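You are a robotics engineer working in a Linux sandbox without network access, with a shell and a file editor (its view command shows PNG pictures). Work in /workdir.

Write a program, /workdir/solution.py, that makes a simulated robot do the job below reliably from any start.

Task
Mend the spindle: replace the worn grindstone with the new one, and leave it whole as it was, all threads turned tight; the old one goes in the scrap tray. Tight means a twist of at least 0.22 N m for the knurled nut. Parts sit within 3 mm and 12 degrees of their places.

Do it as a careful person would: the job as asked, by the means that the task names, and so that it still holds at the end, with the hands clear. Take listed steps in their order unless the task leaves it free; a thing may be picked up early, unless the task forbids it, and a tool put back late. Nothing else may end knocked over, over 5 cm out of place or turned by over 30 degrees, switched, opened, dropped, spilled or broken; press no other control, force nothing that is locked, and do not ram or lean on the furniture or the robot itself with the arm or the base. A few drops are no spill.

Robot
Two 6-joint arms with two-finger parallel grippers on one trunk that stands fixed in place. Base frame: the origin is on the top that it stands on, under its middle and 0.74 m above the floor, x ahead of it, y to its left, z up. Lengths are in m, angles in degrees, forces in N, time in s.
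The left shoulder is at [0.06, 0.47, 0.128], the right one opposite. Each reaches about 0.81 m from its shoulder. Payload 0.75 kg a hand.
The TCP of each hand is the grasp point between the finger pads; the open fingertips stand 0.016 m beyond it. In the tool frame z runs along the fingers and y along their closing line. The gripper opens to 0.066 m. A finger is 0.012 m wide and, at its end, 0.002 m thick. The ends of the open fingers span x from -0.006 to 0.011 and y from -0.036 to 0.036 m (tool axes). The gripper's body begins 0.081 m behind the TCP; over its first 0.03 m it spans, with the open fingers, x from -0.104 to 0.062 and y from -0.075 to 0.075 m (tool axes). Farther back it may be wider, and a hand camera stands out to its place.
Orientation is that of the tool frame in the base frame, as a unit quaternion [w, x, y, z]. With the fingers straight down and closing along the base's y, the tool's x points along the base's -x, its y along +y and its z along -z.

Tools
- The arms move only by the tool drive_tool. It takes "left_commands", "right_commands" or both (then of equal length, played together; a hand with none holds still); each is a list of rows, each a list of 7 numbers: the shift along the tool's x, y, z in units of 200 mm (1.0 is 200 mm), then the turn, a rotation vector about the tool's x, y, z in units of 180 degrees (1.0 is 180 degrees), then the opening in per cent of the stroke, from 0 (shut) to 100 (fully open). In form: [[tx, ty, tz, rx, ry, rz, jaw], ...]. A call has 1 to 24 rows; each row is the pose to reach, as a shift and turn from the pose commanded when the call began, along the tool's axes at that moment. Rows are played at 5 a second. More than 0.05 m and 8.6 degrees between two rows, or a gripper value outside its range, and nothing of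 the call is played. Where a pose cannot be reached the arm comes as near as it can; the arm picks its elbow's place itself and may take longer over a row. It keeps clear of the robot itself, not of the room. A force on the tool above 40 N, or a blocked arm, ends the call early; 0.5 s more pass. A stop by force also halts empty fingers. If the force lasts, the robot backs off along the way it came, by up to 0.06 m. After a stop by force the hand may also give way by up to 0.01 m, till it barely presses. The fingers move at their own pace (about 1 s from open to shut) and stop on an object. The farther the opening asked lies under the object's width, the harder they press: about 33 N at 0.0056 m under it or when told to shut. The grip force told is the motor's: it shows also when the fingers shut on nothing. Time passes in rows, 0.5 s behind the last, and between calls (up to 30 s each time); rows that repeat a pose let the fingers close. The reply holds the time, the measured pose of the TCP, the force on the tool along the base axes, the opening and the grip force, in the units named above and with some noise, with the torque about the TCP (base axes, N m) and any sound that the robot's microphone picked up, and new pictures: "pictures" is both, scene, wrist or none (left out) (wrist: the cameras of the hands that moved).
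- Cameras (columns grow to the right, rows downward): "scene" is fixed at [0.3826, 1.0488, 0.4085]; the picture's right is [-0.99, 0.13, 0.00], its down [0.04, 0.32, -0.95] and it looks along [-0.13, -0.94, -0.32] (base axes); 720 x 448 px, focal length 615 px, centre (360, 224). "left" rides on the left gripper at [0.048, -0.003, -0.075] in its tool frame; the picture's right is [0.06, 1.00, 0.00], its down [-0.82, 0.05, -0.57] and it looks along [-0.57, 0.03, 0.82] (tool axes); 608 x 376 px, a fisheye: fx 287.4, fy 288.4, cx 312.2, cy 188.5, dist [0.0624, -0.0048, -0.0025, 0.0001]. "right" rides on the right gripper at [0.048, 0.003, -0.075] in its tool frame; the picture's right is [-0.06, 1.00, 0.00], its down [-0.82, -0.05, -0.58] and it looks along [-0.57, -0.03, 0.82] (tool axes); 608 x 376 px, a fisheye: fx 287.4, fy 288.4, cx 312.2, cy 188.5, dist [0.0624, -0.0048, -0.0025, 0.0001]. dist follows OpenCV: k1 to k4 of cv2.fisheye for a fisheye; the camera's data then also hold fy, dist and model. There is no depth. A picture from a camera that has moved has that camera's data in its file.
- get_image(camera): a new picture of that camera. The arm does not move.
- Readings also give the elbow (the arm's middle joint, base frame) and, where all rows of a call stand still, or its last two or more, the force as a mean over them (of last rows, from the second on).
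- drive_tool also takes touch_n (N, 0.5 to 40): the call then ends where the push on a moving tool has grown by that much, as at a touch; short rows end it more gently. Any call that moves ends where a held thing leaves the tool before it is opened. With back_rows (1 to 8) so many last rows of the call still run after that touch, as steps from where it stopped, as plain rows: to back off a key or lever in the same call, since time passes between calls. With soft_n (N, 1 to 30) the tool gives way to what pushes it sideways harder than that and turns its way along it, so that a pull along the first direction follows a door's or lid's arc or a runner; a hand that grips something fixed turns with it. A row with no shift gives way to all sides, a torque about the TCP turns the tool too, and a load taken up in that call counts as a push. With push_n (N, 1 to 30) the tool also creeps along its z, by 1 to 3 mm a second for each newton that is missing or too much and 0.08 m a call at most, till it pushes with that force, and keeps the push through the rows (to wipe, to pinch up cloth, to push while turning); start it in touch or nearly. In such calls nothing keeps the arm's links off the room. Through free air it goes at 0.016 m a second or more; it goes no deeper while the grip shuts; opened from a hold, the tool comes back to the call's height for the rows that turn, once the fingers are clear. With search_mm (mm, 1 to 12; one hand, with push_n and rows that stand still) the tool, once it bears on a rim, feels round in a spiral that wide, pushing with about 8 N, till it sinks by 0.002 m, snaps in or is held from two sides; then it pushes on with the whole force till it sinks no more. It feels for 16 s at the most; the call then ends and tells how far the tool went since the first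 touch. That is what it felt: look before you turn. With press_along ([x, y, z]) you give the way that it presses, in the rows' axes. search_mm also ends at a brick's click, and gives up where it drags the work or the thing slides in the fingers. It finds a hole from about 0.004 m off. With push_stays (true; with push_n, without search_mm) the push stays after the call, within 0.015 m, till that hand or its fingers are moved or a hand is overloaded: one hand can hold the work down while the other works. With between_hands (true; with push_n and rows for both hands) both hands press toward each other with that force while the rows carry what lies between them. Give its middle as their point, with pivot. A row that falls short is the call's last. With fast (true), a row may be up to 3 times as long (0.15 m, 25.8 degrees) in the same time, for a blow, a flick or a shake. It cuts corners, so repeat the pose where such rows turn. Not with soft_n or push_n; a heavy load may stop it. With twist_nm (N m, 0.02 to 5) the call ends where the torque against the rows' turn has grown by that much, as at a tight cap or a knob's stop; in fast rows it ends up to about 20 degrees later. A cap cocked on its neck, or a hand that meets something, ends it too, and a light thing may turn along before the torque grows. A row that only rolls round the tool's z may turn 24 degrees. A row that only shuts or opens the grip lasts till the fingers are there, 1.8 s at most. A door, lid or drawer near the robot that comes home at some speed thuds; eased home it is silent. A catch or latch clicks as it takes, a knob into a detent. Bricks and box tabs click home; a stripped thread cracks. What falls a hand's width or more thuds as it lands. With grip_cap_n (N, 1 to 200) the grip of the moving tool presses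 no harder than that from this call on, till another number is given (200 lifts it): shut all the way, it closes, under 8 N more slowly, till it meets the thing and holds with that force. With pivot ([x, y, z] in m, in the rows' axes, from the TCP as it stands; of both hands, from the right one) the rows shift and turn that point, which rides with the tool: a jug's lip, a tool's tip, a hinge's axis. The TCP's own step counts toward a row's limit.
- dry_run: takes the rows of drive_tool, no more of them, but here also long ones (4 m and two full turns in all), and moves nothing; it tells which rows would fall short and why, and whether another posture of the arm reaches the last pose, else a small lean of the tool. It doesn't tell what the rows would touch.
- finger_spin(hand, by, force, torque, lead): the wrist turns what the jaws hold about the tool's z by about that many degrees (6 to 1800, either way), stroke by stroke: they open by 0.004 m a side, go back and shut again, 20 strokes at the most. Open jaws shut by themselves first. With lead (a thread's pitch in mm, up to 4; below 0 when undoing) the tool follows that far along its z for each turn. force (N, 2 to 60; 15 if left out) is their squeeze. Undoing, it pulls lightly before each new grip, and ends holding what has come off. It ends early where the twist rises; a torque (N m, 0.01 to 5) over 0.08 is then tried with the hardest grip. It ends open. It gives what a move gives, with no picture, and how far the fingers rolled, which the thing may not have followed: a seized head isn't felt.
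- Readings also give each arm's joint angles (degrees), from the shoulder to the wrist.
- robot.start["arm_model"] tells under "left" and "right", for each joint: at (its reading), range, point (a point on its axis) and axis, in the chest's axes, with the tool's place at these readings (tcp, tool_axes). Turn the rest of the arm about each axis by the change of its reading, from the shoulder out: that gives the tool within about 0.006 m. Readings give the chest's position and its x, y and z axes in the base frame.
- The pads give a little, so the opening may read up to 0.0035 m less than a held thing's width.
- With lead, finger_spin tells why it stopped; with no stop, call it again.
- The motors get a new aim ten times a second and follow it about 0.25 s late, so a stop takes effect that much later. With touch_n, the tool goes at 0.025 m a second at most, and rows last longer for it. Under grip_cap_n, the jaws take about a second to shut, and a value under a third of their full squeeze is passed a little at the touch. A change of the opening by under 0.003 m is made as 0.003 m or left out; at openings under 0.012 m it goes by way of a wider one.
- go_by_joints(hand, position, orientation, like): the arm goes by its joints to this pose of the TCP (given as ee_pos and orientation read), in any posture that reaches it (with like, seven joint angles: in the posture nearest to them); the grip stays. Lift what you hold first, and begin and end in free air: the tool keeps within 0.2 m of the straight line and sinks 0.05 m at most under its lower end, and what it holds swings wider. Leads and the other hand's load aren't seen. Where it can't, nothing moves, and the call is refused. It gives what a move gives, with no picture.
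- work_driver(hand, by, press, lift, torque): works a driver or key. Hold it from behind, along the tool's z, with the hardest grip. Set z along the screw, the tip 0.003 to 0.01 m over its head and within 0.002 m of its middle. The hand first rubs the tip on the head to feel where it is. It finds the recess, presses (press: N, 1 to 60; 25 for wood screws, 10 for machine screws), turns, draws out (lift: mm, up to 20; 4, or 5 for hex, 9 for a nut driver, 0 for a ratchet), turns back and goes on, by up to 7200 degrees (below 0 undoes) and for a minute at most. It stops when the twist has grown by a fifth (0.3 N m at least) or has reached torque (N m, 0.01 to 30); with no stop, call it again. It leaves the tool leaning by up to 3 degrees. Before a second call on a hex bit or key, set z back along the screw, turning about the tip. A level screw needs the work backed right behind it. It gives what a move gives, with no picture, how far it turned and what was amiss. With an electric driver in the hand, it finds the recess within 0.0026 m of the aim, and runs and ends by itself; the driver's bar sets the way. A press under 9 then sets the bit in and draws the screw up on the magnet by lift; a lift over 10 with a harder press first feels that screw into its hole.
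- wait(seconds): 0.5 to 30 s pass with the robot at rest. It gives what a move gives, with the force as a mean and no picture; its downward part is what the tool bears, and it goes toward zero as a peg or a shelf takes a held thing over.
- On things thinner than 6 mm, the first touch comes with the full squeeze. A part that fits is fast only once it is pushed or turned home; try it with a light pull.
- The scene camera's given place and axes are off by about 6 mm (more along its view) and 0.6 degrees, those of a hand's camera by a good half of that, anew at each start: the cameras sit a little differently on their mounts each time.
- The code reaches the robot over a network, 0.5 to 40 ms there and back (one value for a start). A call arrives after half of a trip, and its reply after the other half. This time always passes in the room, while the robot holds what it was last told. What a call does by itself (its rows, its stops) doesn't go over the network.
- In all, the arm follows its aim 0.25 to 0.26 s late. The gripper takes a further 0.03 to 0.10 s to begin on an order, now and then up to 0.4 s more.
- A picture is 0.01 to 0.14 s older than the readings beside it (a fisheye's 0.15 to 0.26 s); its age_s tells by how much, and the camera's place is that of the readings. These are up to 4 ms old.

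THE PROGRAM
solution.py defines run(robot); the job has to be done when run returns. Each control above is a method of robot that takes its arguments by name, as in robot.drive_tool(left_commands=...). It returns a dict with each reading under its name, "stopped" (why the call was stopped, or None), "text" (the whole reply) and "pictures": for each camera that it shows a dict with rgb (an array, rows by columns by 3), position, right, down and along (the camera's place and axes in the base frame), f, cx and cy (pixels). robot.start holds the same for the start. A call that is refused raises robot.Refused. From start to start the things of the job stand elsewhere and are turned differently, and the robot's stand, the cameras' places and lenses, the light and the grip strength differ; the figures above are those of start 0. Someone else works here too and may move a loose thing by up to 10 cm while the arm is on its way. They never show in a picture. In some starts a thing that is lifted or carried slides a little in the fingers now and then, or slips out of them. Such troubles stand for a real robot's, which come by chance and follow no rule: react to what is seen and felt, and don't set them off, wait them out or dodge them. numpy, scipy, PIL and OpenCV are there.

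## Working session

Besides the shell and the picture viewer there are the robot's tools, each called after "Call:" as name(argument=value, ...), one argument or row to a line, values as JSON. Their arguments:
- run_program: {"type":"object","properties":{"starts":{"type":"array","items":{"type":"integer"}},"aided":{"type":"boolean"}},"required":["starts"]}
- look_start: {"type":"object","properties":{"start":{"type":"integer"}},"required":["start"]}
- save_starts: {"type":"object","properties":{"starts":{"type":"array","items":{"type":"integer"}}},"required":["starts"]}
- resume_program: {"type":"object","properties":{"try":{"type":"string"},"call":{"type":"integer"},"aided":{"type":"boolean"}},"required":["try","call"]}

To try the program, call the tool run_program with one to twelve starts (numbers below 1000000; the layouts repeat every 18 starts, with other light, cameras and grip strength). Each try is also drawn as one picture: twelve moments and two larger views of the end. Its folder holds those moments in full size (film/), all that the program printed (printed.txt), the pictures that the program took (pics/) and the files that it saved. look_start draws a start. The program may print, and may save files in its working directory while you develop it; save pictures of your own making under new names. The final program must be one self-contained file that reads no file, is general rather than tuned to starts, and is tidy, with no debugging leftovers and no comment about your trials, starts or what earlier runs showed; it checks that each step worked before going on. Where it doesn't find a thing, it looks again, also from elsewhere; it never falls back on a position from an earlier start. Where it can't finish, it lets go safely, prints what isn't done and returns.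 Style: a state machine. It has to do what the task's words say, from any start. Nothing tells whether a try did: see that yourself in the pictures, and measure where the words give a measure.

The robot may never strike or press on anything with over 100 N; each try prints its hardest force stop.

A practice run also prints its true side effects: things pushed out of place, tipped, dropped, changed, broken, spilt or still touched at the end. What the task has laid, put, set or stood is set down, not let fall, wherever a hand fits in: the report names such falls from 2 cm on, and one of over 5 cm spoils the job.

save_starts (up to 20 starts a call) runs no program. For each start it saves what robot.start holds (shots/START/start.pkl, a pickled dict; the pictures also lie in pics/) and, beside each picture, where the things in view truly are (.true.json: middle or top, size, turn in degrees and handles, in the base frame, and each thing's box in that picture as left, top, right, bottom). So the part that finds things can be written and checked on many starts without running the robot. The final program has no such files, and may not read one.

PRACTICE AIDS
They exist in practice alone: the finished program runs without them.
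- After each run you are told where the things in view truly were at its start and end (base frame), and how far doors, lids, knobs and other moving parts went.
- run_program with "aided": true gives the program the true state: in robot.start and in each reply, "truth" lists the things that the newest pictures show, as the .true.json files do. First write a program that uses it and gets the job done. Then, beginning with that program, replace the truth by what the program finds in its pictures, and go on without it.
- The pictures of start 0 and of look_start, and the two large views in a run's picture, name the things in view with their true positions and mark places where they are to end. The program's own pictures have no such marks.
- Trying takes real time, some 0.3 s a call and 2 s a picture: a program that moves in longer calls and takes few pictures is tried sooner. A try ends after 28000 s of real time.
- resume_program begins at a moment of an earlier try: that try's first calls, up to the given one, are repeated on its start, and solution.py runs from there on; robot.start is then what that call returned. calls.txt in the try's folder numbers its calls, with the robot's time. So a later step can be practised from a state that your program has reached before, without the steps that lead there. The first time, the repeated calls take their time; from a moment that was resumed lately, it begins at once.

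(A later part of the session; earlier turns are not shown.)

```bash
cd /workdir; ls; ls dev dev/src; wc -l dev/src/*.py; cat dev/build.sh; cat dev/wrap.py; cat dev/src/a_geometry.py dev/src/b_photo.py
```

```text
dev
pics
runs
shots
solution.py
start0
view
dev:
ba.py
base0.py
build.sh
cam.py
e1.py
e10.py
e11.py
e12.py
e13.py
e14.py
e15.py
e2.py
e3.py
e4.py
e5.py
e6.py
e7.py
e8.py
e9.py
fingers.py
g.pkl
kin.py
lib.py
mont.py
src
surv.py
t1.py
t2.py
t_cal.py
t_fric.py
t_fric2.py
t_leaf.py
t_leaf2.py
t_parts.py
t_plan.py
tags.py
wrap.py
x1.py

dev/src:
a_geometry.py
b_photo.py
c_things.py
d_arm.py
e_room.py
f_job.py
  141 dev/src/a_geometry.py
  169 dev/src/b_photo.py
  326 dev/src/c_things.py
  210 dev/src/d_arm.py
  133 dev/src/e_room.py
  599 dev/src/f_job.py
 1578 total
#!/bin/bash
# build.sh            -> final solution.py
# build.sh dev [file] -> with the logging wrapper (and an optional experiment that redefines run)
cd /workdir
cat dev/src/*.py > solution.py
if [ "$1" = dev ]; then cat $2 dev/wrap.py >> solution.py; fi
python3 -m py_compile solution.py && rm -rf __pycache__ && wc -l solution.py


# ---- dev wrapper
import pickle as _pk, sys as _sys, traceback as _tb, builtins as _bi
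np.set_printoptions(precision=4, suppress=True, linewidth=170)
_out = open('out.txt', 'w'); _LOG = []
def print(*a):
    _out.write(' '.join(str(x) for x in a) + '\n'); _out.flush()
class _Spy:
    def __init__(s, robot):
        s._r = robot; s.start = robot.start; s.Refused = robot.Refused; s.n = 0; s.t = 0; s.truth = {}
        s.note(robot.start)
    def note(s, r):
        s.t = r.get('t', s.t)
        for t in r.get('truth', []):
            if 'centre' in t: s.truth[t['name']] = t
    def __getattr__(s, name):
        def call(**kw):
            r = getattr(s._r, name)(**kw); s.n += 1; s.note(r)
            f = _sys._getframe(1); st = []
            while f is not None:
                st.append(f.f_code.co_name); f = f.f_back
            _LOG.append((s.n, name, st[:8], kw, dict(r)))
            return r
        return call
_run = run
def run(robot):
    global SPY
    SPY = _Spy(robot)
    try:
        _run(SPY)
    except BaseException:
        print(_tb.format_exc()); _bi.print(_tb.format_exc()[-600:])
    finally:
        _pk.dump(_LOG, open('log.pkl', 'wb'))
        _bi.print('calls', SPY.n, 't', SPY.t)
"""Change the grindstone of the spindle.

Guard, nut and flange are taken off and parked on the table, the worn stone goes into the
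scrap tray, and the new stone, flange, nut and guard are fitted again.  Every move is aimed
with the hand cameras.  Lengths are in metres, joint angles in radians, other angles in
degrees, and poses are 4 x 4 matrices.
"""
from dataclasses import dataclass, field
from enum import Enum

import cv2
import numpy as np
from scipy.spatial.transform import Rotation


class Setback(Exception):
    """A step did not work out; it may be tried again."""


# ---------------------------------------------------------------------------------- geometry

UP = np.array([0.0, 0.0, 1.0])


def about(axis, radians):
    """Rotation matrices about a coordinate axis (0, 1 or 2), for any array of angles."""
    i, j = (axis + 1) % 3, (axis + 2) % 3
    matrix = np.zeros(np.shape(radians) + (3, 3))
    matrix[..., axis, axis] = 1
    matrix[..., i, i] = matrix[..., j, j] = np.cos(radians)
    matrix[..., j, i] = np.sin(radians)
    matrix[..., i, j] = -np.sin(radians)
    return matrix


def frame(rotation, position):
    shape = np.broadcast_shapes(np.shape(rotation)[:-2], np.shape(position)[:-1])
    pose = np.zeros(shape + (4, 4))
    pose[..., :3, :3], pose[..., :3, 3], pose[..., 3, 3] = rotation, position, 1
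    return pose


def upright(position, yaw=0.0):
    return frame(about(2, np.radians(yaw)), position)


def inverse(pose):
    return np.linalg.inv(pose)


def apply(pose, points):
    return points @ np.swapaxes(pose[..., :3, :3], -1, -2) + pose[..., None, :3, 3]


def raised(pose, height):
    return upright(np.multiply.outer(height, UP)) @ pose


def nudge(step):
    """The pose of a small step: a rotation vector, then a shift."""
    return frame(Rotation.from_rotvec(step[:3]).as_matrix(), step[3:])


def step_of(pose):
    return np.r_[Rotation.from_matrix(pose[:3, :3]).as_rotvec(), pose[:3, 3]]


def spread(degrees, metres):
    """Covariance of a step, from its standard deviations."""
    return np.diag(np.r_[np.radians(degrees) * np.ones(3), metres * np.ones(3)] ** 2)


def distance(a, b):
    """Distance on the table's plane."""
    return np.linalg.norm(np.asarray(a)[..., :2] - np.asarray(b)[..., :2], axis=-1)


def wrapped(degrees):
    return (degrees + 180) % 360 - 180


def grid(xs, ys, z=0.0):
    """Points of a level grid, indexed [y, x]."""
    x, y = np.meshgrid(xs, ys)
    return np.dstack([x, y, np.full(x.shape, z)])


def span(half, step):
    count = int(round(half / step))
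    return np.arange(-count, count + 1) * step


def heading(vector):
    return np.degrees(np.arctan2(vector[..., 1], vector[..., 0]))


def angle_between(a, b):
    """Degrees by which the orientations of poses differ."""
    trace = (a[..., :3, :3] * b[..., :3, :3]).sum(axis=(-1, -2))
    return np.degrees(np.arccos(np.clip((trace - 1) / 2, -1, 1)))


def hand_pose(point, yaw, lean, at=np.zeros(3)):
    """Tool pose with the fingers down and the place `at` of the tool frame at `point`.

    The hand leans about its closing line, the wrist moving toward the heading `yaw`."""
    rotation = about(2, np.radians(yaw)) @ about(1, np.radians(np.add(lean, 180)))
    return frame(rotation, point - (rotation @ np.asarray(at)[..., None])[..., 0])


# -------------------------------------------------------------------------------- kinematics

UPPER_ARM, FOREARM, WRIST_TO_TCP = np.hypot(0.06, 0.3), 0.3, 0.2
ELBOW_BEND = np.arctan2(0.06, 0.3)


def elbow_of(shoulder, q):
    link = about(2, q[..., 0]) @ about(1, q[..., 1] + ELBOW_BEND)
    return shoulder + UPPER_ARM * link[..., 2]


def pose_of(shoulder, q):
    forearm = about(2, q[..., 0]) @ about(1, q[..., 1] + q[..., 2])
    tool = forearm @ about(2, q[..., 3]) @ about(1, q[..., 4]) @ about(2, q[..., 5])
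    wrist = elbow_of(shoulder, q) + FOREARM * forearm[..., 2]
    return frame(tool, wrist + WRIST_TO_TCP * tool[..., 2])


def joints_of(shoulder, pose):
    """Elbow-up joint angles for tool poses; the arm is stretched where they are too far."""
    x, y, z = np.moveaxis(pose[..., :3, 3] - WRIST_TO_TCP * pose[..., :3, 2] - shoulder, -1, 0)
    cosine = (x * x + y * y + z * z - UPPER_ARM ** 2 - FOREARM ** 2) / (2 * UPPER_ARM * FOREARM)
    elbow = np.arccos(np.clip(cosine, -1, 1))
    swing = np.arctan2(y, x)
    tip = np.arctan2(np.hypot(x, y), z) - np.arctan2(FOREARM * np.sin(elbow),
                                                     UPPER_ARM + FOREARM * np.cos(elbow))
    w = np.swapaxes(about(2, swing) @ about(1, tip + elbow), -1, -2) @ pose[..., :3, :3]
    return np.stack([swing, tip - ELBOW_BEND, elbow + ELBOW_BEND,
                     np.arctan2(w[..., 1, 2], w[..., 0, 2]),
                     np.arccos(np.clip(w[..., 2, 2], -1, 1)),
                     np.arctan2(w[..., 2, 1], -w[..., 2, 0])], axis=-1)


# ---------------------------------------------------------------------------------- pictures

def camera_pose(picture):
    u, _, v = np.linalg.svd(np.array([picture['right'], picture['down'], picture['along']]).T)
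    return frame(u @ v, np.array(picture['position']))


def blur(image, sigma):
    return cv2.GaussianBlur(image.astype(np.float32), (0, 0), sigma)


def slopes(image):
    return (cv2.Sobel(image, cv2.CV_32F, 1, 0, scale=1 / 8),
            cv2.Sobel(image, cv2.CV_32F, 0, 1, scale=1 / 8))


def sample(image, pixels, border=cv2.BORDER_REPLICATE):
    """Interpolated values of an image at an array of pixel positions."""
    flat = pixels.reshape(len(pixels), -1, 2).astype(np.float32)
    values = cv2.remap(image, flat, None, cv2.INTER_LINEAR, borderMode=border)
    return values.reshape(pixels.shape[:-1] + image.shape[2:])


def colour_share(rgb, colour):
    """How clearly pixels are red, yellow or blue, from 0 to 1."""
    r, g, b = np.moveaxis(rgb, -1, 0)
    excess = {'red': r - np.maximum(g, b) - np.maximum(g - b, 0),
              'yellow': np.minimum(r, g) - b - 0.3 * abs(r - g),
              'blue': b - r}[colour]
    return np.clip((excess / (rgb.max(axis=-1) + 15) - 0.1) / 0.15, 0, 1).astype(np.float32)


class Photo:
    """A hand camera's picture, with the camera's pose and the pixels the fingers leave free."""

    def __init__(self, picture, pose):
        self.pose = pose
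        self.focus = np.array([picture['f'], picture['fy']])
        self.middle = np.array([picture['cx'], picture['cy']])
        self.bend = np.r_[picture['dist'][::-1], 1]
        self.rgb = blur(picture['rgb'], 0.8)
        self.free = np.zeros(self.rgb.shape[:2], np.float32)
        self.free[4:-4, 4:-4] = 1
        grey = self.rgb.mean(axis=2)
        slope = np.linalg.norm(np.dstack(slopes(self.rgb)), axis=2)
        self.grain = 1.0 + 1.5 * np.percentile(slope[grey >= np.median(grey)], 35)

    def pixels(self, points):
        local = (points - self.pose[:3, 3]) @ self.pose[:3, :3]
        radius = np.hypot(local[..., 0], local[..., 1]) + 1e-12
        angle = np.minimum(np.arctan2(radius, local[..., 2]), 1.5)
        scale = angle * np.polyval(self.bend, angle * angle) / radius
        return local[..., :2] * scale[..., None] * self.focus + self.middle

    def shows(self, pixels):
        return sample(self.free, pixels, cv2.BORDER_CONSTANT) > 0.5

    def pixel_size(self, point):
        return np.linalg.norm(point - self.pose[:3, 3]) / self.focus[0]


# An outline is an array of edge points: position, direction of the edge, and contrast
# (1 where the thing is known to be darker than what lies around it, else 0).

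def circle(radius, z, count=48, centre=(0, 0), contrast=0):
    angle = np.linspace(0, 2 * np.pi, count, endpoint=False)
    c, s, one = np.cos(angle), np.sin(angle), np.ones(count)
    return np.c_[centre[0] + radius * c, centre[1] + radius * s, z * one, -s, c, 0 * one,
                 contrast * one]


def segment(start, end, count, contrast=0):
    way = np.subtract(end, start)
    points = start + np.outer((np.arange(count) + 0.5) / count, way)
    return np.c_[points, np.tile(np.r_[way / np.linalg.norm(way), contrast], (count, 1))]


def project(photo, outline, pose):
    """Pixel positions of an outline and its outward normals in the picture."""
    pixels = photo.pixels(apply(pose, outline[:, :3]))
    along = photo.pixels(apply(pose, outline[:, :3] + 1e-4 * outline[:, 3:6])) - pixels
    along /= np.linalg.norm(along, axis=1, keepdims=True)
    return pixels, np.c_[-along[:, 1], along[:, 0]]


def edge_strength(change, contrast):
    """Strength of colour changes across edges (axes: edge point, trial, colour)."""
    signed = np.maximum(change.sum(axis=-1), 0) / np.sqrt(3)
    return np.where(contrast[:, None] > 0, signed, np.linalg.norm(change, axis=-1))


def best_shift(photo, pixels, normals, contrast, reach):
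    """The shift in pixels that lays the most outline points on edges."""
    shifts = grid(span(reach, 1), span(reach, 1))[..., :2].reshape(-1, 2)
    across, down = (sample(slope, pixels[:, None] + shifts) for slope in slopes(blur(photo.rgb, 1)))
    change = across * normals[:, None, :1] + down * normals[:, None, 1:]
    askew = np.linalg.norm(across * normals[:, None, 1:] - down * normals[:, None, :1], axis=-1)
    strength = edge_strength(change, contrast)
    score = (strength / (strength + 2 * askew + 2 * photo.grain)).mean(axis=0)
    return shifts[np.argmax(score * (1 - 0.1 * (shifts ** 2).sum(axis=1) / reach ** 2))]


def nearest_edges(photo, pixels, normals, contrast, reach):
    """For each outline point: how far along its normal an edge lies, and how clear it is."""
    steps = span(reach + 1, 0.5)
    line = pixels[:, None] + steps[:, None] * normals[:, None]
    aside = 1.2 * normals[:, None, ::-1] * [1, -1]
    profile = sum(sample(photo.rgb, line + k * aside) for k in (-1, 0, 1)) / 3
    strength = edge_strength((profile[:, 3:] - profile[:, :-3]) / 1.5, contrast)
    steps = steps[:-3] + 0.75
    left, mid, right = strength[:, :-2], strength[:, 1:-1], strength[:, 2:]
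    peaks = mid * (mid >= left) * (mid >= right)
    pick = np.arange(len(pixels)), np.argmax(peaks * np.exp(-(steps[1:-1] / reach) ** 2), axis=1)
    a, b, c = left[pick], mid[pick], right[pick]
    offset = steps[1:-1][pick[1]] + 0.25 * np.clip((c - a) / (2 * b - a - c + 1e-6), -1, 1)
    return offset, np.clip(peaks[pick] / photo.grain - 0.7, 0, 1.5) / 1.5


@dataclass
class Fit:
    pose: np.ndarray
    step: np.ndarray
    cov: np.ndarray
    match: np.ndarray
    shown: np.ndarray

    def quality(self, which=slice(None)):
        return self.match[which].sum() / max(self.shown[which].sum(), 8)


def align(photo, outline, pose, cov, search=0, pieces=1, start=np.zeros(6)):
    """Move `pose` by a step of prior covariance `cov` till the outline lies on edges.

    With `search`, each of the outline's `pieces` is first sought within so many pixels."""
    step, prior, contrast = start, np.linalg.inv(cov), outline[:, 6]
    posterior = cov

    def linearised():
        at = [photo.pixels(apply(pose @ nudge(step + d), outline[:, :3]))
              for d in np.r_[np.zeros((1, 6)), 1e-5 * np.eye(6)]]
        return at[0], np.stack([(moved - at[0]) / 1e-5 for moved in at[1:]], axis=-1)

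    def solve(targets, normals, weight, slack):
        nonlocal step, posterior
        for _ in range(4):
            pixels, jacobian = linearised()
            miss = ((targets - pixels) * normals).sum(axis=1)
            rows = np.einsum('ni,nij->nj', normals, jacobian)
            trust = weight / (1 + (miss / slack) ** 2)
            posterior = np.linalg.inv(prior + rows.T @ (trust[:, None] * rows))
            step = step + posterior @ (rows.T @ (trust * miss) - prior @ step)
        return miss

    if search:
        pixels, normals = project(photo, outline, pose @ nudge(step))
        shown = photo.shows(pixels)
        for piece in np.array_split(np.arange(len(outline)), pieces):
            used = piece[shown[piece]]
            if len(used):
                pixels[piece] += best_shift(photo, pixels[used], normals[used], contrast[used], search)
        solve(pixels, normals, shown / 4, 50)
    for reach in (5, 3.5, 2.5, 2):
        pixels, normals = project(photo, outline, pose @ nudge(step))
        shown = photo.shows(pixels)
        offset, clarity = nearest_edges(photo, pixels, normals, contrast, reach)
        miss = solve(pixels + offset[:, None] * normals, normals, clarity * shown, reach / 3)
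    return Fit(pose @ nudge(step), step, posterior, clarity * shown * (abs(miss) < 1), shown)
```

```bash
cd /workdir; cat dev/src/c_things.py
```

```text
# ------------------------------------------------------------------- the things and their looks

FINGERTIP = 0.016               # beyond the TCP
PAD_MIDDLE = 0.0025             # along the tool's x
FINGER_HALF = 0.005
FULL_OPENING = 0.066
CORNERS = np.array([[-1, -1], [1, -1], [1, 1], [-1, 1]])
PLATE_HALF, PLATE_TOP = np.array([0.0788, 0.0636]), 0.012
SCREW_PLACE = np.array([0.0664, 0.0513])
SHAFT_TOP = 0.1115
GUARD_GAP = 55                  # half the angle of its open side
TRAY_HALF, TRAY_RIM, TRAY_FLOOR = np.array([0.065, 0.055]), 0.022, 0.004
LEAFLET_HALF, LEAFLET_TOP, LEAFLET_SLOPE = np.array([0.21, 0.0965]), 0.265, 2.0


@dataclass(eq=False)
class Part:
    """A round part of the spindle.  Its own frame has the origin in the middle of its foot."""
    name: str
    tiers: tuple                # radius and top height of its cylinders, from the widest up
    marks: tuple                # radii of further circles on its top
    colour: tuple               # colour, and the radius and height at which it shows
    bite: float                 # how far the fingertips go below its top
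    opening: float              # of the fingers, before they shut on it
    seat: float                 # height of its foot on the spindle
    place: str = 'spindle'      # or 'table', 'hand', 'tray', 'lost'
    foot: np.ndarray = field(default_factory=lambda: np.zeros(3))
    yaw: float = 0.0            # the guard is open toward its -y
    home: np.ndarray = None     # its pose on the spindle
    stance: np.ndarray = None   # the pose of the hand that holds it there

    @property
    def radius(self):
        return self.tiers[0][0]

    @property
    def height(self):
        return self.tiers[-1][1]

    @property
    def width(self):
        return 2 * self.tiers[-1][0]

    @property
    def rings(self):
        return self.tiers + tuple((radius, self.height) for radius in self.marks)

    @property
    def pose(self):
        return upright(self.foot, self.yaw)

    def outline(self):
        return np.vstack([circle(r, z, 16 + int(1500 * r)) for r, z in self.rings])

    def hull(self):
        """Points on the rims of its foot and its top."""
        rims = ((self.radius, 0), (self.radius / 2, 0)) + self.tiers
        return np.vstack([circle(r, z, 12)[:, :3] for r, z in rims])

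    def grip(self, foot, yaw, lean):
        """The tool pose in which the middle of the pads meets it."""
        tilt = np.radians(lean)
        depth = (self.bite - FINGER_HALF * abs(np.sin(tilt))) / 2
        pad = np.multiply.outer(FINGERTIP - depth / np.cos(tilt), UP) + [PAD_MIDDLE, 0, 0]
        return hand_pose(foot + np.multiply.outer(self.height - depth, UP), yaw, lean, pad)


def spindle_parts():
    """The stack from the bottom up, and the new stone."""
    stone = dict(tiers=((0.029, 0.025),), marks=(0.0208, 0.0075), bite=0.018,
                 opening=FULL_OPENING, seat=0.061)
    return (Part('worn stone', colour=None, **stone),
            Part('flange', ((0.02, 0.0047), (0.0135, 0.014)), (0.007,), None, 0.007, 0.036, 0.086),
            Part('nut', ((0.0167, 0.014),), (0.0063,), ('yellow', 0.012, 0.014), 0.01, 0.048, 0.1),
            Part('guard', ((0.0374, 0.116), (0.0129, 0.135)), (), ('red', 0.03, 0.116), 0.013,
                 0.048, PLATE_TOP),
            Part('new stone', colour=('blue', 0.015, 0.025), place='lost', **stone))


def finger_corners(width, side):
    """Corners of a finger's end in the tool frame, from its back round the tip to its pad."""
    y = width / 2 + 0.0003
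    return np.array([[0.013, y + 0.008, -0.005], [0.0081, y + 0.0016, FINGERTIP],
                     [0.0081, y, FINGERTIP], [-0.002, y, FINGERTIP],
                     [-0.0055, y, -0.005]]) * [1, side, 1]


def finger_outline():
    edges = []
    for side in (-1, 1):
        corners = finger_corners(FULL_OPENING, side)[::side]
        for a, b in (corners[0:2], corners[3:5], corners[1:3] if side < 0 else corners[2:4]):
            edges.append(segment(a + (b - a) / 10, b - (b - a) / 10, 14, contrast=1))
    return np.vstack(edges)


def mask_fingers(photo, width):
    """Mark the fingers in a photo whose pose is given in the tool frame."""
    height, breadth = photo.free.shape
    for side in (-1, 1):
        corners = finger_corners(width, side)
        corners[[0, 4]] += 2 * (corners[[0, 4]] - corners[[1, 3]])
        edge = photo.pixels(corners)
        border = 0 if side < 0 else breadth
        shape = np.int32(np.r_[edge, [[edge[4, 0], height], [border, height],
                                      [border, min(edge[0, 1], edge[1, 1] + 15)]]])
        cv2.fillPoly(photo.free, [shape], 0)
        cv2.polylines(photo.free, [shape], True, 0, 7)


def mask_part(photo, part, pose):
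    shape = cv2.convexHull(np.int32(photo.pixels(apply(pose, part.hull()))))
    cv2.fillPoly(photo.free, [shape], 0)
    cv2.polylines(photo.free, [shape], True, 0, 15)


def unhidden(outline, photo, pose, tiers):
    """The points of an outline that no cylinder (radius, top height) on its axis hides."""
    points = outline[:, :3]
    sight = apply(inverse(pose), photo.pose[None, :3, 3]) - points
    nearest = -(points * sight)[:, :2].sum(axis=1) / (sight[:, :2] ** 2).sum(axis=1)
    hidden = np.zeros(len(points), bool)
    for radius, top in tiers:
        share = np.clip(nearest, 0, np.maximum((top - points[:, 2]) / sight[:, 2], 0))
        passing = np.linalg.norm((points + share[:, None] * sight)[:, :2], axis=1)
        hidden |= (passing < radius + 0.001) & (points[:, 2] < top - 0.0015)
    return outline[~hidden]


def ring_map(photo, points, cell, radii):
    """How well circles of these radii round each point of a level grid lie on edges."""
    pixels = photo.pixels(points)
    across, down = slopes(blur(sample(photo.rgb, pixels), 0.9))
    floor = (2 * photo.grain) ** 2
    weight = photo.shows(pixels) / ((across ** 2 + down ** 2).sum(axis=2) + floor)
    straight = (across ** 2 - down ** 2).sum(axis=2) * weight
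    oblique = (2 * across * down).sum(axis=2) * weight
    maps = []
    for radius in radii:
        x, y, _ = np.moveaxis(grid(*[span(radius + 3 * cell, cell)] * 2), -1, 0)
        band = np.exp(-0.5 * ((np.hypot(x, y) - radius) / max(0.7 * cell, 0.02 * radius)) ** 2)
        kernel = band / band.sum() * np.exp(2j * np.arctan2(y, x))
        maps.append(cv2.filter2D(straight, -1, kernel.real, borderType=cv2.BORDER_CONSTANT)
                    + cv2.filter2D(oblique, -1, kernel.imag, borderType=cv2.BORDER_CONSTANT))
    return maps


def shows_colour(photo, part, poses):
    """Share of the visible top that has the part's colour, or none if the part has none."""
    name, radius, height = part.colour or (None, 0.8 * part.rings[1][0], part.height)
    pixels = photo.pixels(apply(poses, circle(radius, height, 16)[:, :3]))
    rgb, shown = sample(photo.rgb, pixels), photo.shows(pixels)
    if name:
        share = colour_share(rgb, name)
    else:
        share = np.min([1 - colour_share(rgb, other) for other in ('red', 'blue')], axis=0)
    return (share * shown).sum(axis=-1) / np.maximum(shown.sum(axis=-1), 8)


def part_guesses(photo, part, near, reach, count=4):
    """Likely poses of a part that stands at the height of `near`, the best first."""
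    cell = np.clip(photo.pixel_size(near + part.height * UP), 0.0006, 0.0014)
    offsets = span(reach + part.radius, cell)
    feet = grid(offsets, offsets) + near
    maps = []
    for height in {z for _, z in part.rings}:
        maps += ring_map(photo, feet + height * UP, cell, [r for r, z in part.rings if z == height])
    score = np.exp(np.log(np.maximum(maps, 0.03)).mean(axis=0)).astype(np.float32)
    peaks = (score == cv2.dilate(score, np.ones((9, 9)))) & (score > 0.07)
    peaks &= distance(feet, near) <= reach
    if not peaks.any():
        return []
    poses = upright(feet[peaks])
    score = score[peaks] * shows_colour(photo, part, poses)
    return [(score[k], poses[k]) for k in np.argsort(-score)[:count] if score[k] > 0.05]


def fit_part(photo, part, pose, cov, search=0):
    """Refine the pose of a part, with `cov` for its top.  Returns it and a quality up to 1."""
    outline = unhidden(part.outline(), photo, pose, part.tiers)
    outline[:, 2] -= part.height
    top = upright(part.height * UP)
    fit = align(photo, outline, pose @ top, cov, search)
    pose = fit.pose @ inverse(top)
    radii = np.linalg.norm(outline[:, :2], axis=1)
    rings = [fit.quality(np.isclose(radii, radius)) for radius, _ in part.rings]
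    colour = min(1, 2 * shows_colour(photo, part, pose[None])[0])
    return pose, colour * min(1, 2 * fit.shown.mean()) * (np.mean(rings) + min(rings)) / 2


def guard_fit(photo, guard, foot, yaws):
    """For each yaw: how well the guard's open side then agrees with the red of its wall."""
    wall = np.array([circle(guard.radius, z, 120)[:, :3] for z in (0.012, 0.024, 0.036)])
    sight = photo.pose[:2, 3] - foot[:2] - wall[0, :, :2]
    facing = (sight * wall[0, :, :2]).sum(axis=1) / np.linalg.norm(sight, axis=1) / guard.radius
    pixels = photo.pixels(wall + foot)
    red = (2 * sample(colour_share(photo.rgb, 'red'), pixels) - 1) * photo.shows(pixels)
    is_open = abs(wrapped(heading(wall[0]) - np.c_[yaws] + 90)) < GUARD_GAP
    return np.where(is_open, -1, 1) @ (red.mean(axis=0) * np.maximum(facing - 0.2, 0))


def plate_outline(photo, pose, guard):
    """What a camera sees of the edges of the plate and of the guard on it."""
    corners = np.c_[PLATE_HALF * CORNERS, np.full(4, PLATE_TOP)]
    eye = apply(inverse(pose), photo.pose[None, :3, 3])[0]
    edges = [circle(0.0045, 0.0135, 12, screw, contrast=1) for screw in SCREW_PLACE * CORNERS]
    for a, b in zip(corners, np.roll(corners, -1, axis=0)):
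        if np.cross(b - a, eye - a)[2] > -0.0005:
            edges.append(segment(a + (b - a) / 20, b - (b - a) / 20, 24))
    edges.append(guard.outline() + [0, 0, guard.seat, 0, 0, 0, 0])
    return unhidden(np.vstack(edges), photo, pose, [(r, guard.seat + z) for r, z in guard.tiers])


def plate_guess(photo, axis):
    """The pose of the plate, but for half a turn, from the place of its axis."""
    cell = 0.0015
    offsets = span(0.125, cell)
    pixels = photo.pixels(grid(offsets, offsets, PLATE_TOP) + axis)
    shown = photo.shows(pixels)
    grey = np.log(sample(photo.rgb, pixels).mean(axis=2) + 20)
    spots = np.clip(blur(grey, 5) - blur(grey, 1.5), 0, 0.4) * shown
    edges = [blur(np.tanh(abs(slope) * 30) * shown, 1) for slope in slopes(blur(grey, 1))]
    shifts = grid(span(0.012, cell), span(0.012, cell)).reshape(-1, 3)
    screws, corners = (np.c_[half * CORNERS, np.zeros(4)] for half in (SCREW_PLACE, PLATE_HALF))
    rim = np.vstack([segment(a, b, 12) for a, b in zip(corners, np.roll(corners, -1, axis=0))])
    best = (-1, None)
    for yaw in range(0, 180, 2):
        poses = upright(shifts, yaw)
        at_screws, at_rim = (apply(poses, p[:, :3])[..., :2] / cell + len(offsets) // 2
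                             for p in (screws, rim))
        way = abs(rim[:, 3:6] @ poses[0, :3, :3].T)
        on_edge = sample(edges[0], at_rim) * way[:, 1] + sample(edges[1], at_rim) * way[:, 0]
        score = sample(spots, at_screws).sum(axis=1) + on_edge.mean(axis=1)
        if score.max() > best[0]:
            best = score.max(), upright(axis + shifts[score.argmax()], yaw)
    return best[1]


def find_tray(photo, near, reach):
    """The tray's pose, and the share of it that was seen."""
    cell = 0.003
    offsets = span(reach + 0.09, cell)
    points = grid(offsets + near[0], offsets + near[1], TRAY_RIM - 0.004)
    pixels = photo.pixels(points)
    yellow = sample(colour_share(photo.rgb, 'yellow'), pixels)
    evidence = (2 * yellow - 1) * photo.shows(pixels)
    patch = grid(span(0.09, cell), span(0.09, cell))
    aside = 0.1 * distance(points, near) + (distance(points, near) > reach)
    best = (None, -1)
    for yaw in range(0, 180, 6):
        inside = (abs(patch @ about(2, np.radians(yaw)))[..., :2] < TRAY_HALF).all(axis=2)
        score = cv2.filter2D(evidence, -1, inside / inside.sum(), borderType=cv2.BORDER_CONSTANT)
        k = np.unravel_index(np.argmax(score - aside), score.shape)
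        if score[k] > best[1]:
            best = upright(points[k] * [1, 1, 0], yaw), score[k]
    return best


def print_map(photo, known):
    """1 where a photo shows print on bright paper, -1 where not, 0 over the known things."""
    def morphed(image, operation, size):
        disc = cv2.getStructuringElement(cv2.MORPH_ELLIPSE, (size, size))
        return cv2.morphologyEx(np.uint8(image), operation, disc).astype(np.float32)

    shown = photo.free.copy()
    for points in known:
        cv2.fillPoly(shown, [cv2.convexHull(np.int32(photo.pixels(points)))], 0)
    grey = photo.rgb.mean(axis=2)
    bright = 0.6 * np.percentile(grey[shown > 0], 75)
    ink = False
    for size, contrast in ((13, 0.07), (95, 0.3)):
        paper = morphed(grey * shown, cv2.MORPH_CLOSE, size)
        ink |= (paper - grey > contrast * paper + 2 * photo.grain) & (paper > bright)
    filled = morphed(morphed(ink * shown, cv2.MORPH_CLOSE, 45), cv2.MORPH_OPEN, 9)
    return blur((2 * filled - 1) * shown, 2)


def find_leaflet(photos, spindle, known):
    """The pose of the leaflet's stand, which faces the spindle; None where none is near."""
    (half, depth), top = LEAFLET_HALF, LEAFLET_TOP
    x, z, _ = grid(np.linspace(0.015 - half, half - 0.015, 13),
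                   np.linspace(0.012, top - 0.012, 8)).reshape(-1, 3).T
    face = np.c_[x, z / LEAFLET_SLOPE - depth, z]
    around = np.r_[face[:13] - [0, 0.015, 0.012], face[::13] - [0.025, 0, 0],
                   face[12::13] + [0.025, 0, 0]]
    points = np.r_[face, around]
    weights = np.r_[np.ones(len(face)), -np.ones(len(around))] / len(face)
    maps = [print_map(photo, known) for photo in photos]

    def scores(poses):
        total, placed = np.zeros(len(poses)), apply(poses, points)
        for photo, printed in zip(photos, maps):
            eye = apply(inverse(poses), photo.pose[None, :3, 3])[:, 0] - face.mean(axis=0)
            facing = np.clip(eye @ [0, -LEAFLET_SLOPE, 1] / np.linalg.norm(eye, axis=1), 0, 1)
            seen = sample(printed, photo.pixels(placed), cv2.BORDER_CONSTANT)
            total += facing * (seen @ weights)
        return total

    places = grid(span(0.6, 0.025), span(0.6, 0.025)).reshape(-1, 3)
    places = places[abs(distance(places, [0, 0]) - 0.38) < 0.22]
    poses = np.vstack([upright(places + spindle, heading(places) - 90 + turn)
                       for turn in span(48, 12)])
    for step in (0.012, 0.005):
        best = poses[np.argmax(scores(poses))]
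        shifts = grid(span(3 * step, step), span(3 * step, step)).reshape(-1, 3)
        poses = best @ np.vstack([upright(shifts, turn) for turn in span(900 * step, 300 * step)])
    score = scores(poses)
    return poses[np.argmax(score)] if score.max() > 0.3 else None


def bare_table(photos, spindle, points):
    """Which points of a grid some photo shows to be plain table top, like that at the spindle."""
    bare = np.zeros(points.shape[:2], bool)
    for photo in photos:
        pixels = photo.pixels(points)
        shade = np.log(blur(sample(photo.rgb, pixels), 0.8) + 10)
        plain = photo.shows(pixels) & (np.hypot(*slopes(shade)).max(axis=2) < 0.035)
        plain &= distance(points, photo.pose[:3, 3]) < 1.5 * photo.pose[2, 3]
        near = plain & (abs(distance(points, spindle) - 0.14) < 0.04)
        if near.sum() > 100:
            change = shade - np.median(shade[near], axis=0)
            alike = (np.ptp(change, axis=2) < 0.05) & (abs(change.mean(axis=2)) < 0.3)
            bare |= plain & alike
    return bare
```

```bash
cd /workdir; cat dev/src/d_arm.py dev/src/e_room.py
```

```text
# ---------------------------------------------------------------------------------------- arm

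SWING_INWARD = 76.7             # farther toward the middle, the arm would meet the trunk
PLAY = np.radians([0.3, 0.7, 0.75, 0.25, 0.4, 0.15])    # lost motion where a joint reverses


class Arm:
    """One arm.  Its poses are true ones: the readings corrected by the learnt joint offsets."""

    def __init__(self, robot, side):
        self.robot, self.side, self.reading = robot, side, robot.start
        self.sign = 1 if side == 'left' else -1
        model = robot.start['arm_model'][side]
        self.shoulder = np.add(robot.start['chest position'], model['point'][1])
        self.limits = np.radians(np.delete(model['range'], 2, axis=0))
        self.limits[0] = np.sort(self.sign * np.radians([-SWING_INWARD, 100]))
        self.limits[2, 0] = ELBOW_BEND + np.radians(12)
        self.rest_pose = hand_pose([0.3, 0.42 * self.sign, 0.325], 0, 0)
        self.given_mount = inverse(self.read_pose()) @ camera_pose(robot.start['pictures'][side])
        self.mount = self.given_mount
        self.offsets = np.zeros(6)
        self.aim = self.read_joints()
        self.slack = np.zeros(6)    # where each joint's aim stands within its play
        self.opening = FULL_OPENING
        self.load = None            # the part in the hand
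        self.hold = np.eye(4)       # and its pose in the tool frame

    def read(self, name):
        return self.reading[f'{self.side}_{name}']

    def read_pose(self):
        w, x, y, z = self.read('orientation')
        return frame(Rotation.from_quat([x, y, z, w]).as_matrix(), np.array(self.read('ee_pos')))

    def read_joints(self):
        return joints_of(self.shoulder, self.read_pose())

    def pose(self):
        return pose_of(self.shoulder, self.read_joints() + self.offsets)

    def height(self):
        return self.pose()[2, 3]

    def twist(self):
        """The torque on the tool about its own axis."""
        return np.dot(self.read('ft_torque'), self.read_pose()[:3, 2])

    def joints_for(self, pose):
        return joints_of(self.shoulder, pose) - self.offsets

    def leeway(self, q):
        """Degrees to the nearest joint limit."""
        return np.degrees(np.minimum(q - self.limits[:, 0], self.limits[:, 1] - q).min(axis=-1))

    def drive(self, aims, **options):
        """Play one row for each set of joint aims.  Returns whether a twist limit ended it."""
        poses = pose_of(self.shoulder, np.asarray(aims))
        while len(poses):
            base = inverse(pose_of(self.shoulder, self.aim))
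            steps = np.array([step_of(base @ pose) for pose in poses[:24]])
            steps = steps[np.cumsum(np.linalg.norm(steps[:, :3], axis=1) > 2.8) == 0]
            rows = np.c_[steps[:, 3:] / 0.2, steps[:, :3] / np.pi,
                         np.full(len(steps), 100 * self.opening / FULL_OPENING)]
            options[f'{self.side}_commands'] = rows.tolist()
            self.reading = self.robot.drive_tool(**options)
            stop = self.reading['stopped']
            if stop or 'out of reach' in self.reading['text']:
                self.aim, self.slack = self.read_joints(), np.zeros(6)
                if stop and 'twist_nm' in options and 'torque grew' in stop:
                    return True
                raise Setback(f'the {self.side} arm did not get there: {stop or "out of reach"}')
            self.aim, poses = joints_of(self.shoulder, poses[len(steps) - 1]), poses[len(steps):]
        return False

    def follow(self, path, pace=0.035, turn=8.0, rest=0, **options):
        """Make the joints read as a path says, by `pace` metres and `turn` degrees a row.

        The aims lead by as much as the joints trail now, and take up the play at reversals."""
        trail, corners = self.aim - self.slack - self.read_joints(), [self.aim]
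        for q, change in zip(path, np.diff(np.vstack([self.read_joints(), path]), axis=0)):
            moves = abs(change) > np.radians(0.08)
            self.slack = np.where(moves, np.sign(change) * PLAY / 2, self.slack)
            corners.append(q + trail + self.slack)
        fine = np.linspace(corners[:-1], corners[1:], 12, axis=1).reshape(-1, 6)
        poses = pose_of(self.shoulder, fine)
        shifts = np.linalg.norm(np.diff(poses[:, :3, 3], axis=0), axis=1)
        turns = angle_between(poses[:-1], poses[1:])
        time = np.r_[0, np.cumsum(np.maximum(shifts / pace, turns / turn) + 1e-9)]
        moments = np.linspace(0, time[-1], int(np.ceil(time[-1])) + 1)[1:]
        rows = np.array([np.interp(moments, time, joint) for joint in fine.T]).T
        return self.drive(np.r_[rows, np.tile(rows[-1], (rest, 1))], **options)

    def move(self, rise, degrees=0.0, axis=np.zeros(3), **options):
        """Raise the tool, and turn it about the vertical through the point `axis`."""
        count = int(max(abs(rise) / 0.01, abs(degrees) / 8)) + 1
        share = np.arange(1, count + 1) / count
        change = upright(axis + np.outer(share, rise * UP), share * degrees) @ upright(-axis)
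        path = self.joints_for(change @ self.pose())
        if self.leeway(path).min() < min(0, self.leeway(self.read_joints()) - 0.5):
            raise Setback(f'the {self.side} arm is at the end of its reach')
        return self.follow(path, **options)

    def steer(self, pose):
        """One step toward a pose nearby."""
        self.follow([0.2 * self.read_joints() + 0.8 * self.joints_for(pose)], pace=0.01)

    def settle(self, pose):
        """Come down to a pose from just above it, till the tool is well centred there."""
        for attempt in range(5):
            for height in (0.01, 0.004, -0.001):
                self.steer(raised(pose, height))
            if distance(self.pose()[:3, 3], pose[:3, 3]) < 0.0007 + 0.0002 * attempt:
                return

    def lower(self, pose):
        """Go on down to a pose in short steps.  Returns whether something holds the tool up."""
        for _ in range(60):
            left = self.height() - pose[2, 3]
            if left < 0.0012:
                break
            before, step = (self.aim, self.slack), min(left + 0.0005, 0.005)
            self.steer(raised(pose, left - step))
            if step > 0.0035 and self.height() - pose[2, 3] > left - 0.3 * step:
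                self.drive([before[0]])
                self.slack = before[1]
                return True
        return False

    def set_fingers(self, opening):
        self.opening = opening
        self.drive([self.aim] * 2)

    def grips(self, part):
        return self.opening == 0 and -0.004 < self.read('width') - part.width < 0.0025

    def place_photo(self, photo):
        photo.pose = pose_of(self.shoulder, photo.joints + self.offsets) @ self.mount
        return photo

    def photo_of(self, picture):
        photo = Photo(picture, self.mount)
        mask_fingers(photo, self.read('width'))
        photo.joints = joints_of(self.shoulder, camera_pose(picture) @ inverse(self.given_mount))
        return self.place_photo(photo)

    def picture(self):
        return self.robot.get_image(camera=self.side)['pictures'][self.side]

    def photo(self):
        return self.photo_of(self.picture())

    def fit_mount(self, pictures):
        """Find how the camera sits on the hand from the outline of the open fingers."""
        brightest = np.max([picture['rgb'] for picture in pictures], axis=0)
        photo = Photo(dict(pictures[0], rgb=brightest), self.given_mount)
        fit = align(photo, finger_outline(), np.eye(4), spread(0.25, 0.003), 28, pieces=2)
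        if fit.quality() < 0.7:
            raise Setback(f'the {self.side} camera does not show the fingertips')
        self.mount = inverse(fit.pose) @ self.given_mount


class Calibration:
    """Kalman filter for the arms' joint offsets and the spindle's pose, fed with its pictures."""

    def __init__(self, arms, guard):
        self.arms, self.guard = arms, guard
        self.state = np.zeros(15)
        self.cov = np.diag(np.r_[np.radians([0.8, 0.8, 1, 2, 2, 3.5] * 2), 0.04, 0.04, 0.2] ** 2)
        self.last_joints = {}

    def spindle(self, state=None):
        x, y, yaw = (self.state if state is None else state)[12:]
        return upright([x, y, 0], np.degrees(yaw))

    def learn(self, arm, photo, near):
        """Take in a photo that may show the guarded spindle near a point.  Returns if it did."""
        guesses = part_guesses(arm.place_photo(photo), self.guard, near, 0.09, 1)
        if not guesses or guesses[0][0] < 0.15:
            return False
        guess = plate_guess(photo, guesses[0][1][:3, 3] * [1, 1, 0])
        if not self.last_joints:
            self.state[12:] = *guess[:2, 3], np.radians(heading(guess[:3, 0]))
        own = 6 * self.arms.index(arm) + np.arange(6)
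        cov = self.cov.copy()
        moved = np.linalg.norm(photo.joints - self.last_joints.get(arm, photo.joints))
        cov[own, own] += np.radians(0.02 + 0.15 * moved) ** 2

        def seen(state):
            camera = pose_of(arm.shoulder, photo.joints + state[own]) @ arm.mount
            return inverse(camera) @ self.spindle(state)

        slope = np.array([step_of(inverse(seen(self.state)) @ seen(self.state + d)) / 1e-5
                          for d in 1e-5 * np.eye(15)]).T
        prior = slope @ cov @ slope.T + spread(0.05, 0.0002)
        pose = self.spindle()
        start = min((step_of(inverse(pose) @ guess @ upright(np.zeros(3), yaw))
                     for yaw in (0, 180)), key=np.linalg.norm)
        outline = plate_outline(photo, pose @ nudge(start), self.guard)
        fit = align(photo, outline, pose, prior, search=10, start=start)
        if fit.quality() < 0.55 or fit.match.sum() < 80:
            return False
        gain = cov @ slope.T @ np.linalg.inv(prior)
        self.state = self.state + gain @ fit.step
        self.cov = cov - gain @ (prior - fit.cov) @ gain.T
        self.last_joints[arm] = photo.joints
        for k, each in enumerate(self.arms):
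            each.offsets = self.state[6 * k:6 * k + 6]
        return True


# --------------------------------------------------------------------------------------- room

YAWS = np.arange(-180, 180, 10)
LEANS = np.arange(-20, 41, 5)
LINK_RADIUS = 0.035
CLEAR_HEIGHT = SHAFT_TOP + 0.023    # of a carried part's foot over the spindle


@dataclass
class Block:
    """An obstacle: an upright box with rounded corners, or a wedge with its ridge along x."""
    pose: np.ndarray
    radius: float
    top: float
    half: tuple = (0, 0)
    ridge: float = None         # where the wedge is highest, along y

    def gap(self, points):
        local = (points - self.pose[:3, 3]) @ self.pose[:3, :3]
        aside = np.maximum(abs(local[..., :2]) - self.half, 0)
        gap = np.maximum(np.hypot(aside[..., 0], aside[..., 1]) - self.radius,
                         local[..., 2] - self.top)
        for side in (-1, 1) if self.ridge else ():
            normal = np.array([0, side * self.top, self.half[1] - side * self.ridge])
            beyond = (local - [0, self.ridge, self.top]) @ normal / np.linalg.norm(normal)
            gap = np.maximum(gap, beyond - self.radius)
        return gap

    def hull(self, margin):
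        rings = [circle(self.radius + margin, z, 12, corner)[:, :3]
                 for corner in CORNERS * self.half for z in (0, min(self.top, 0.2))]
        return apply(self.pose, np.vstack(rings))


def arm_spheres(arm, q, opening):
    """Middles and radii of spheres that cover the hand and the arm."""
    fingers = [(PAD_MIDDLE, side * (opening / 2 + out), z, radius) for side in (-1, 1)
               for out, z, radius in ((0.002, 0.01, 0.006), (0.007, -0.008, 0.01),
                                      (0.012, -0.03, 0.017), (0.018, -0.06, 0.026))]
    body = [(x, y, -0.101, 0.022) for x in (-0.085, -0.02, 0.045) for y in (-0.056, 0, 0.056)]
    back = [(x, y, -0.15, 0.04) for x in (-0.065, 0.035) for y in (-0.035, 0.035)]
    hand = np.array(fingers + body + back + [(0.06, 0, -0.085, 0.028), (0, 0, -WRIST_TO_TCP, 0.05)])
    middles = apply(pose_of(arm.shoulder, q), hand[:, :3])
    wrist, elbow = middles[..., -1:, :], elbow_of(arm.shoulder, q)[..., None, :]
    links = (elbow + np.c_[[0, 0.25, 0.5, 0.75]] * (wrist - elbow),
             elbow + np.c_[[0.2, 0.4]] * (arm.shoulder - elbow))
    return np.concatenate([middles, *links], axis=-2), np.r_[hand[:, 3], [LINK_RADIUS] * 6]


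class Room:
    """What is known to stand on the table, and how the arms keep clear of it."""

    def __init__(self, arms, parts):
        self.arms, self.parts = arms, parts
        self.spindle = self.tray = self.leaflet = None
        self.ground = LEAFLET_TOP - 0.01    # the hands stay above this till the leaflet is placed
        self.spots = np.zeros((0, 3))       # on bare table

    def blocks(self, ignoring=()):
        blocks = [Block(np.eye(4), 0.05, 1.0)]
        for arm in self.arms:
            base = upright(arm.shoulder * [1, 1, 0])
            blocks += [Block(base, 0.1, 0.02), Block(base, 0.075, 0.18)]
        if self.spindle is not None:
            rest = self.spindle @ upright([0, -0.0465, 0])
            blocks += [Block(self.spindle, 0, 0.015, PLATE_HALF), Block(self.spindle, 0.027, 0.061),
                       Block(self.spindle, 0.008, SHAFT_TOP), Block(rest, 0, 0.063, (0.014, 0.0115))]
        if self.tray is not None and 'tray' not in ignoring:
            blocks.append(Block(self.tray, 0, TRAY_RIM, TRAY_HALF))
        if self.leaflet is not None:
            ridge = LEAFLET_TOP / LEAFLET_SLOPE - LEAFLET_HALF[1]
            blocks.append(Block(self.leaflet, 0.005, LEAFLET_TOP, LEAFLET_HALF, ridge))
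        for part in self.parts:
            if part.place not in ('hand', 'lost') and part not in ignoring:
                blocks += [Block(part.pose, radius, top) for radius, top in part.tiers]
        return blocks

    def gaps(self, points, ignoring=()):
        return np.min([block.gap(points) for block in self.blocks(ignoring)], axis=0)

    def arm_gaps(self, arm, q, opening, ignoring=()):
        middles, radii = arm_spheres(arm, q, opening)
        over_ground = middles[..., 2] - np.where(radii == LINK_RADIUS, 0, self.ground)
        return np.minimum(self.gaps(middles, ignoring), over_ground) - radii, radii

    def cost(self, arm, poses, opening=FULL_OPENING, ignoring=()):
        """How awkward tool poses are; infinite where the arm cannot take them."""
        q = arm.joints_for(poses)
        leeway, cost = arm.leeway(q), np.full(poses.shape[:-2], np.inf)
        within = leeway > 1.4
        gaps, radii = self.arm_gaps(arm, q[within], opening, ignoring)
        cramped = (np.maximum(1 - gaps / np.minimum(2 * radii, 0.04), 0) ** 2).sum(axis=-1)
        cost[within] = np.where(gaps.min(axis=-1) > 0, cramped, np.inf)
        return cost + np.maximum(1 - leeway / 6, 0) ** 2 + 0.3 * (q[..., 5] / np.pi) ** 2

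    def handling_cost(self, arm, part, poses, foot, ignoring=()):
        """The cost of holding a part that stands at `foot`, and of lifting it from there."""
        ignoring = [part, *ignoring]
        lean = np.degrees(np.arcsin(poses[..., 2, 0]))
        return ((lean / np.where(lean < 0, 12, 22)) ** 2 + self.cost(arm, poses, part.opening, ignoring)
                + self.cost(arm, raised(poses, CLEAR_HEIGHT - foot[2]), part.width, ignoring))

    def clearance(self, arm, path):
        """The least gap that the arm and its load keep on a path."""
        gap = self.arm_gaps(arm, path, arm.read('width'))[0].min()
        if arm.load:
            points = apply(pose_of(arm.shoulder, path + arm.offsets) @ arm.hold, arm.load.hull())
            gap = min(gap, self.gaps(points).min(), points[..., 2].min())
        return gap

    def travel(self, arm, pose):
        """Take an arm straight up as far as needed, across, and straight down to a pose."""
        columns = []
        for end in (arm.pose(), pose):
            q = arm.joints_for(raised(end, np.arange(0, 0.4, 0.01)))
            leeway = arm.leeway(q)
            columns.append((end[2, 3], q[np.cumsum(leeway < min(0.8, leeway[0] - 0.1)) == 0]))
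        routes = []
        for level in np.arange(0, 0.42, 0.01):
            up, down = (q[:1 + max(0, round((level - z) / 0.01))] for z, q in columns)
            across = np.linspace(up[-1], down[-1], 40)
            gap = self.clearance(arm, across)
            routes.append((min(gap, 0.025) - 0.02 * level, gap, up, np.r_[across[1:], down[::-1]]))
            if gap > 0.025:
                break
        _, gap, up, onward = max(routes, key=lambda route: route[0])
        if gap < 0.004:
            raise Setback(f'the {arm.side} arm finds no free way')
        if len(up) > 1:
            arm.follow(up[1:], pace=0.02)
        arm.follow(onward, rest=2)
```

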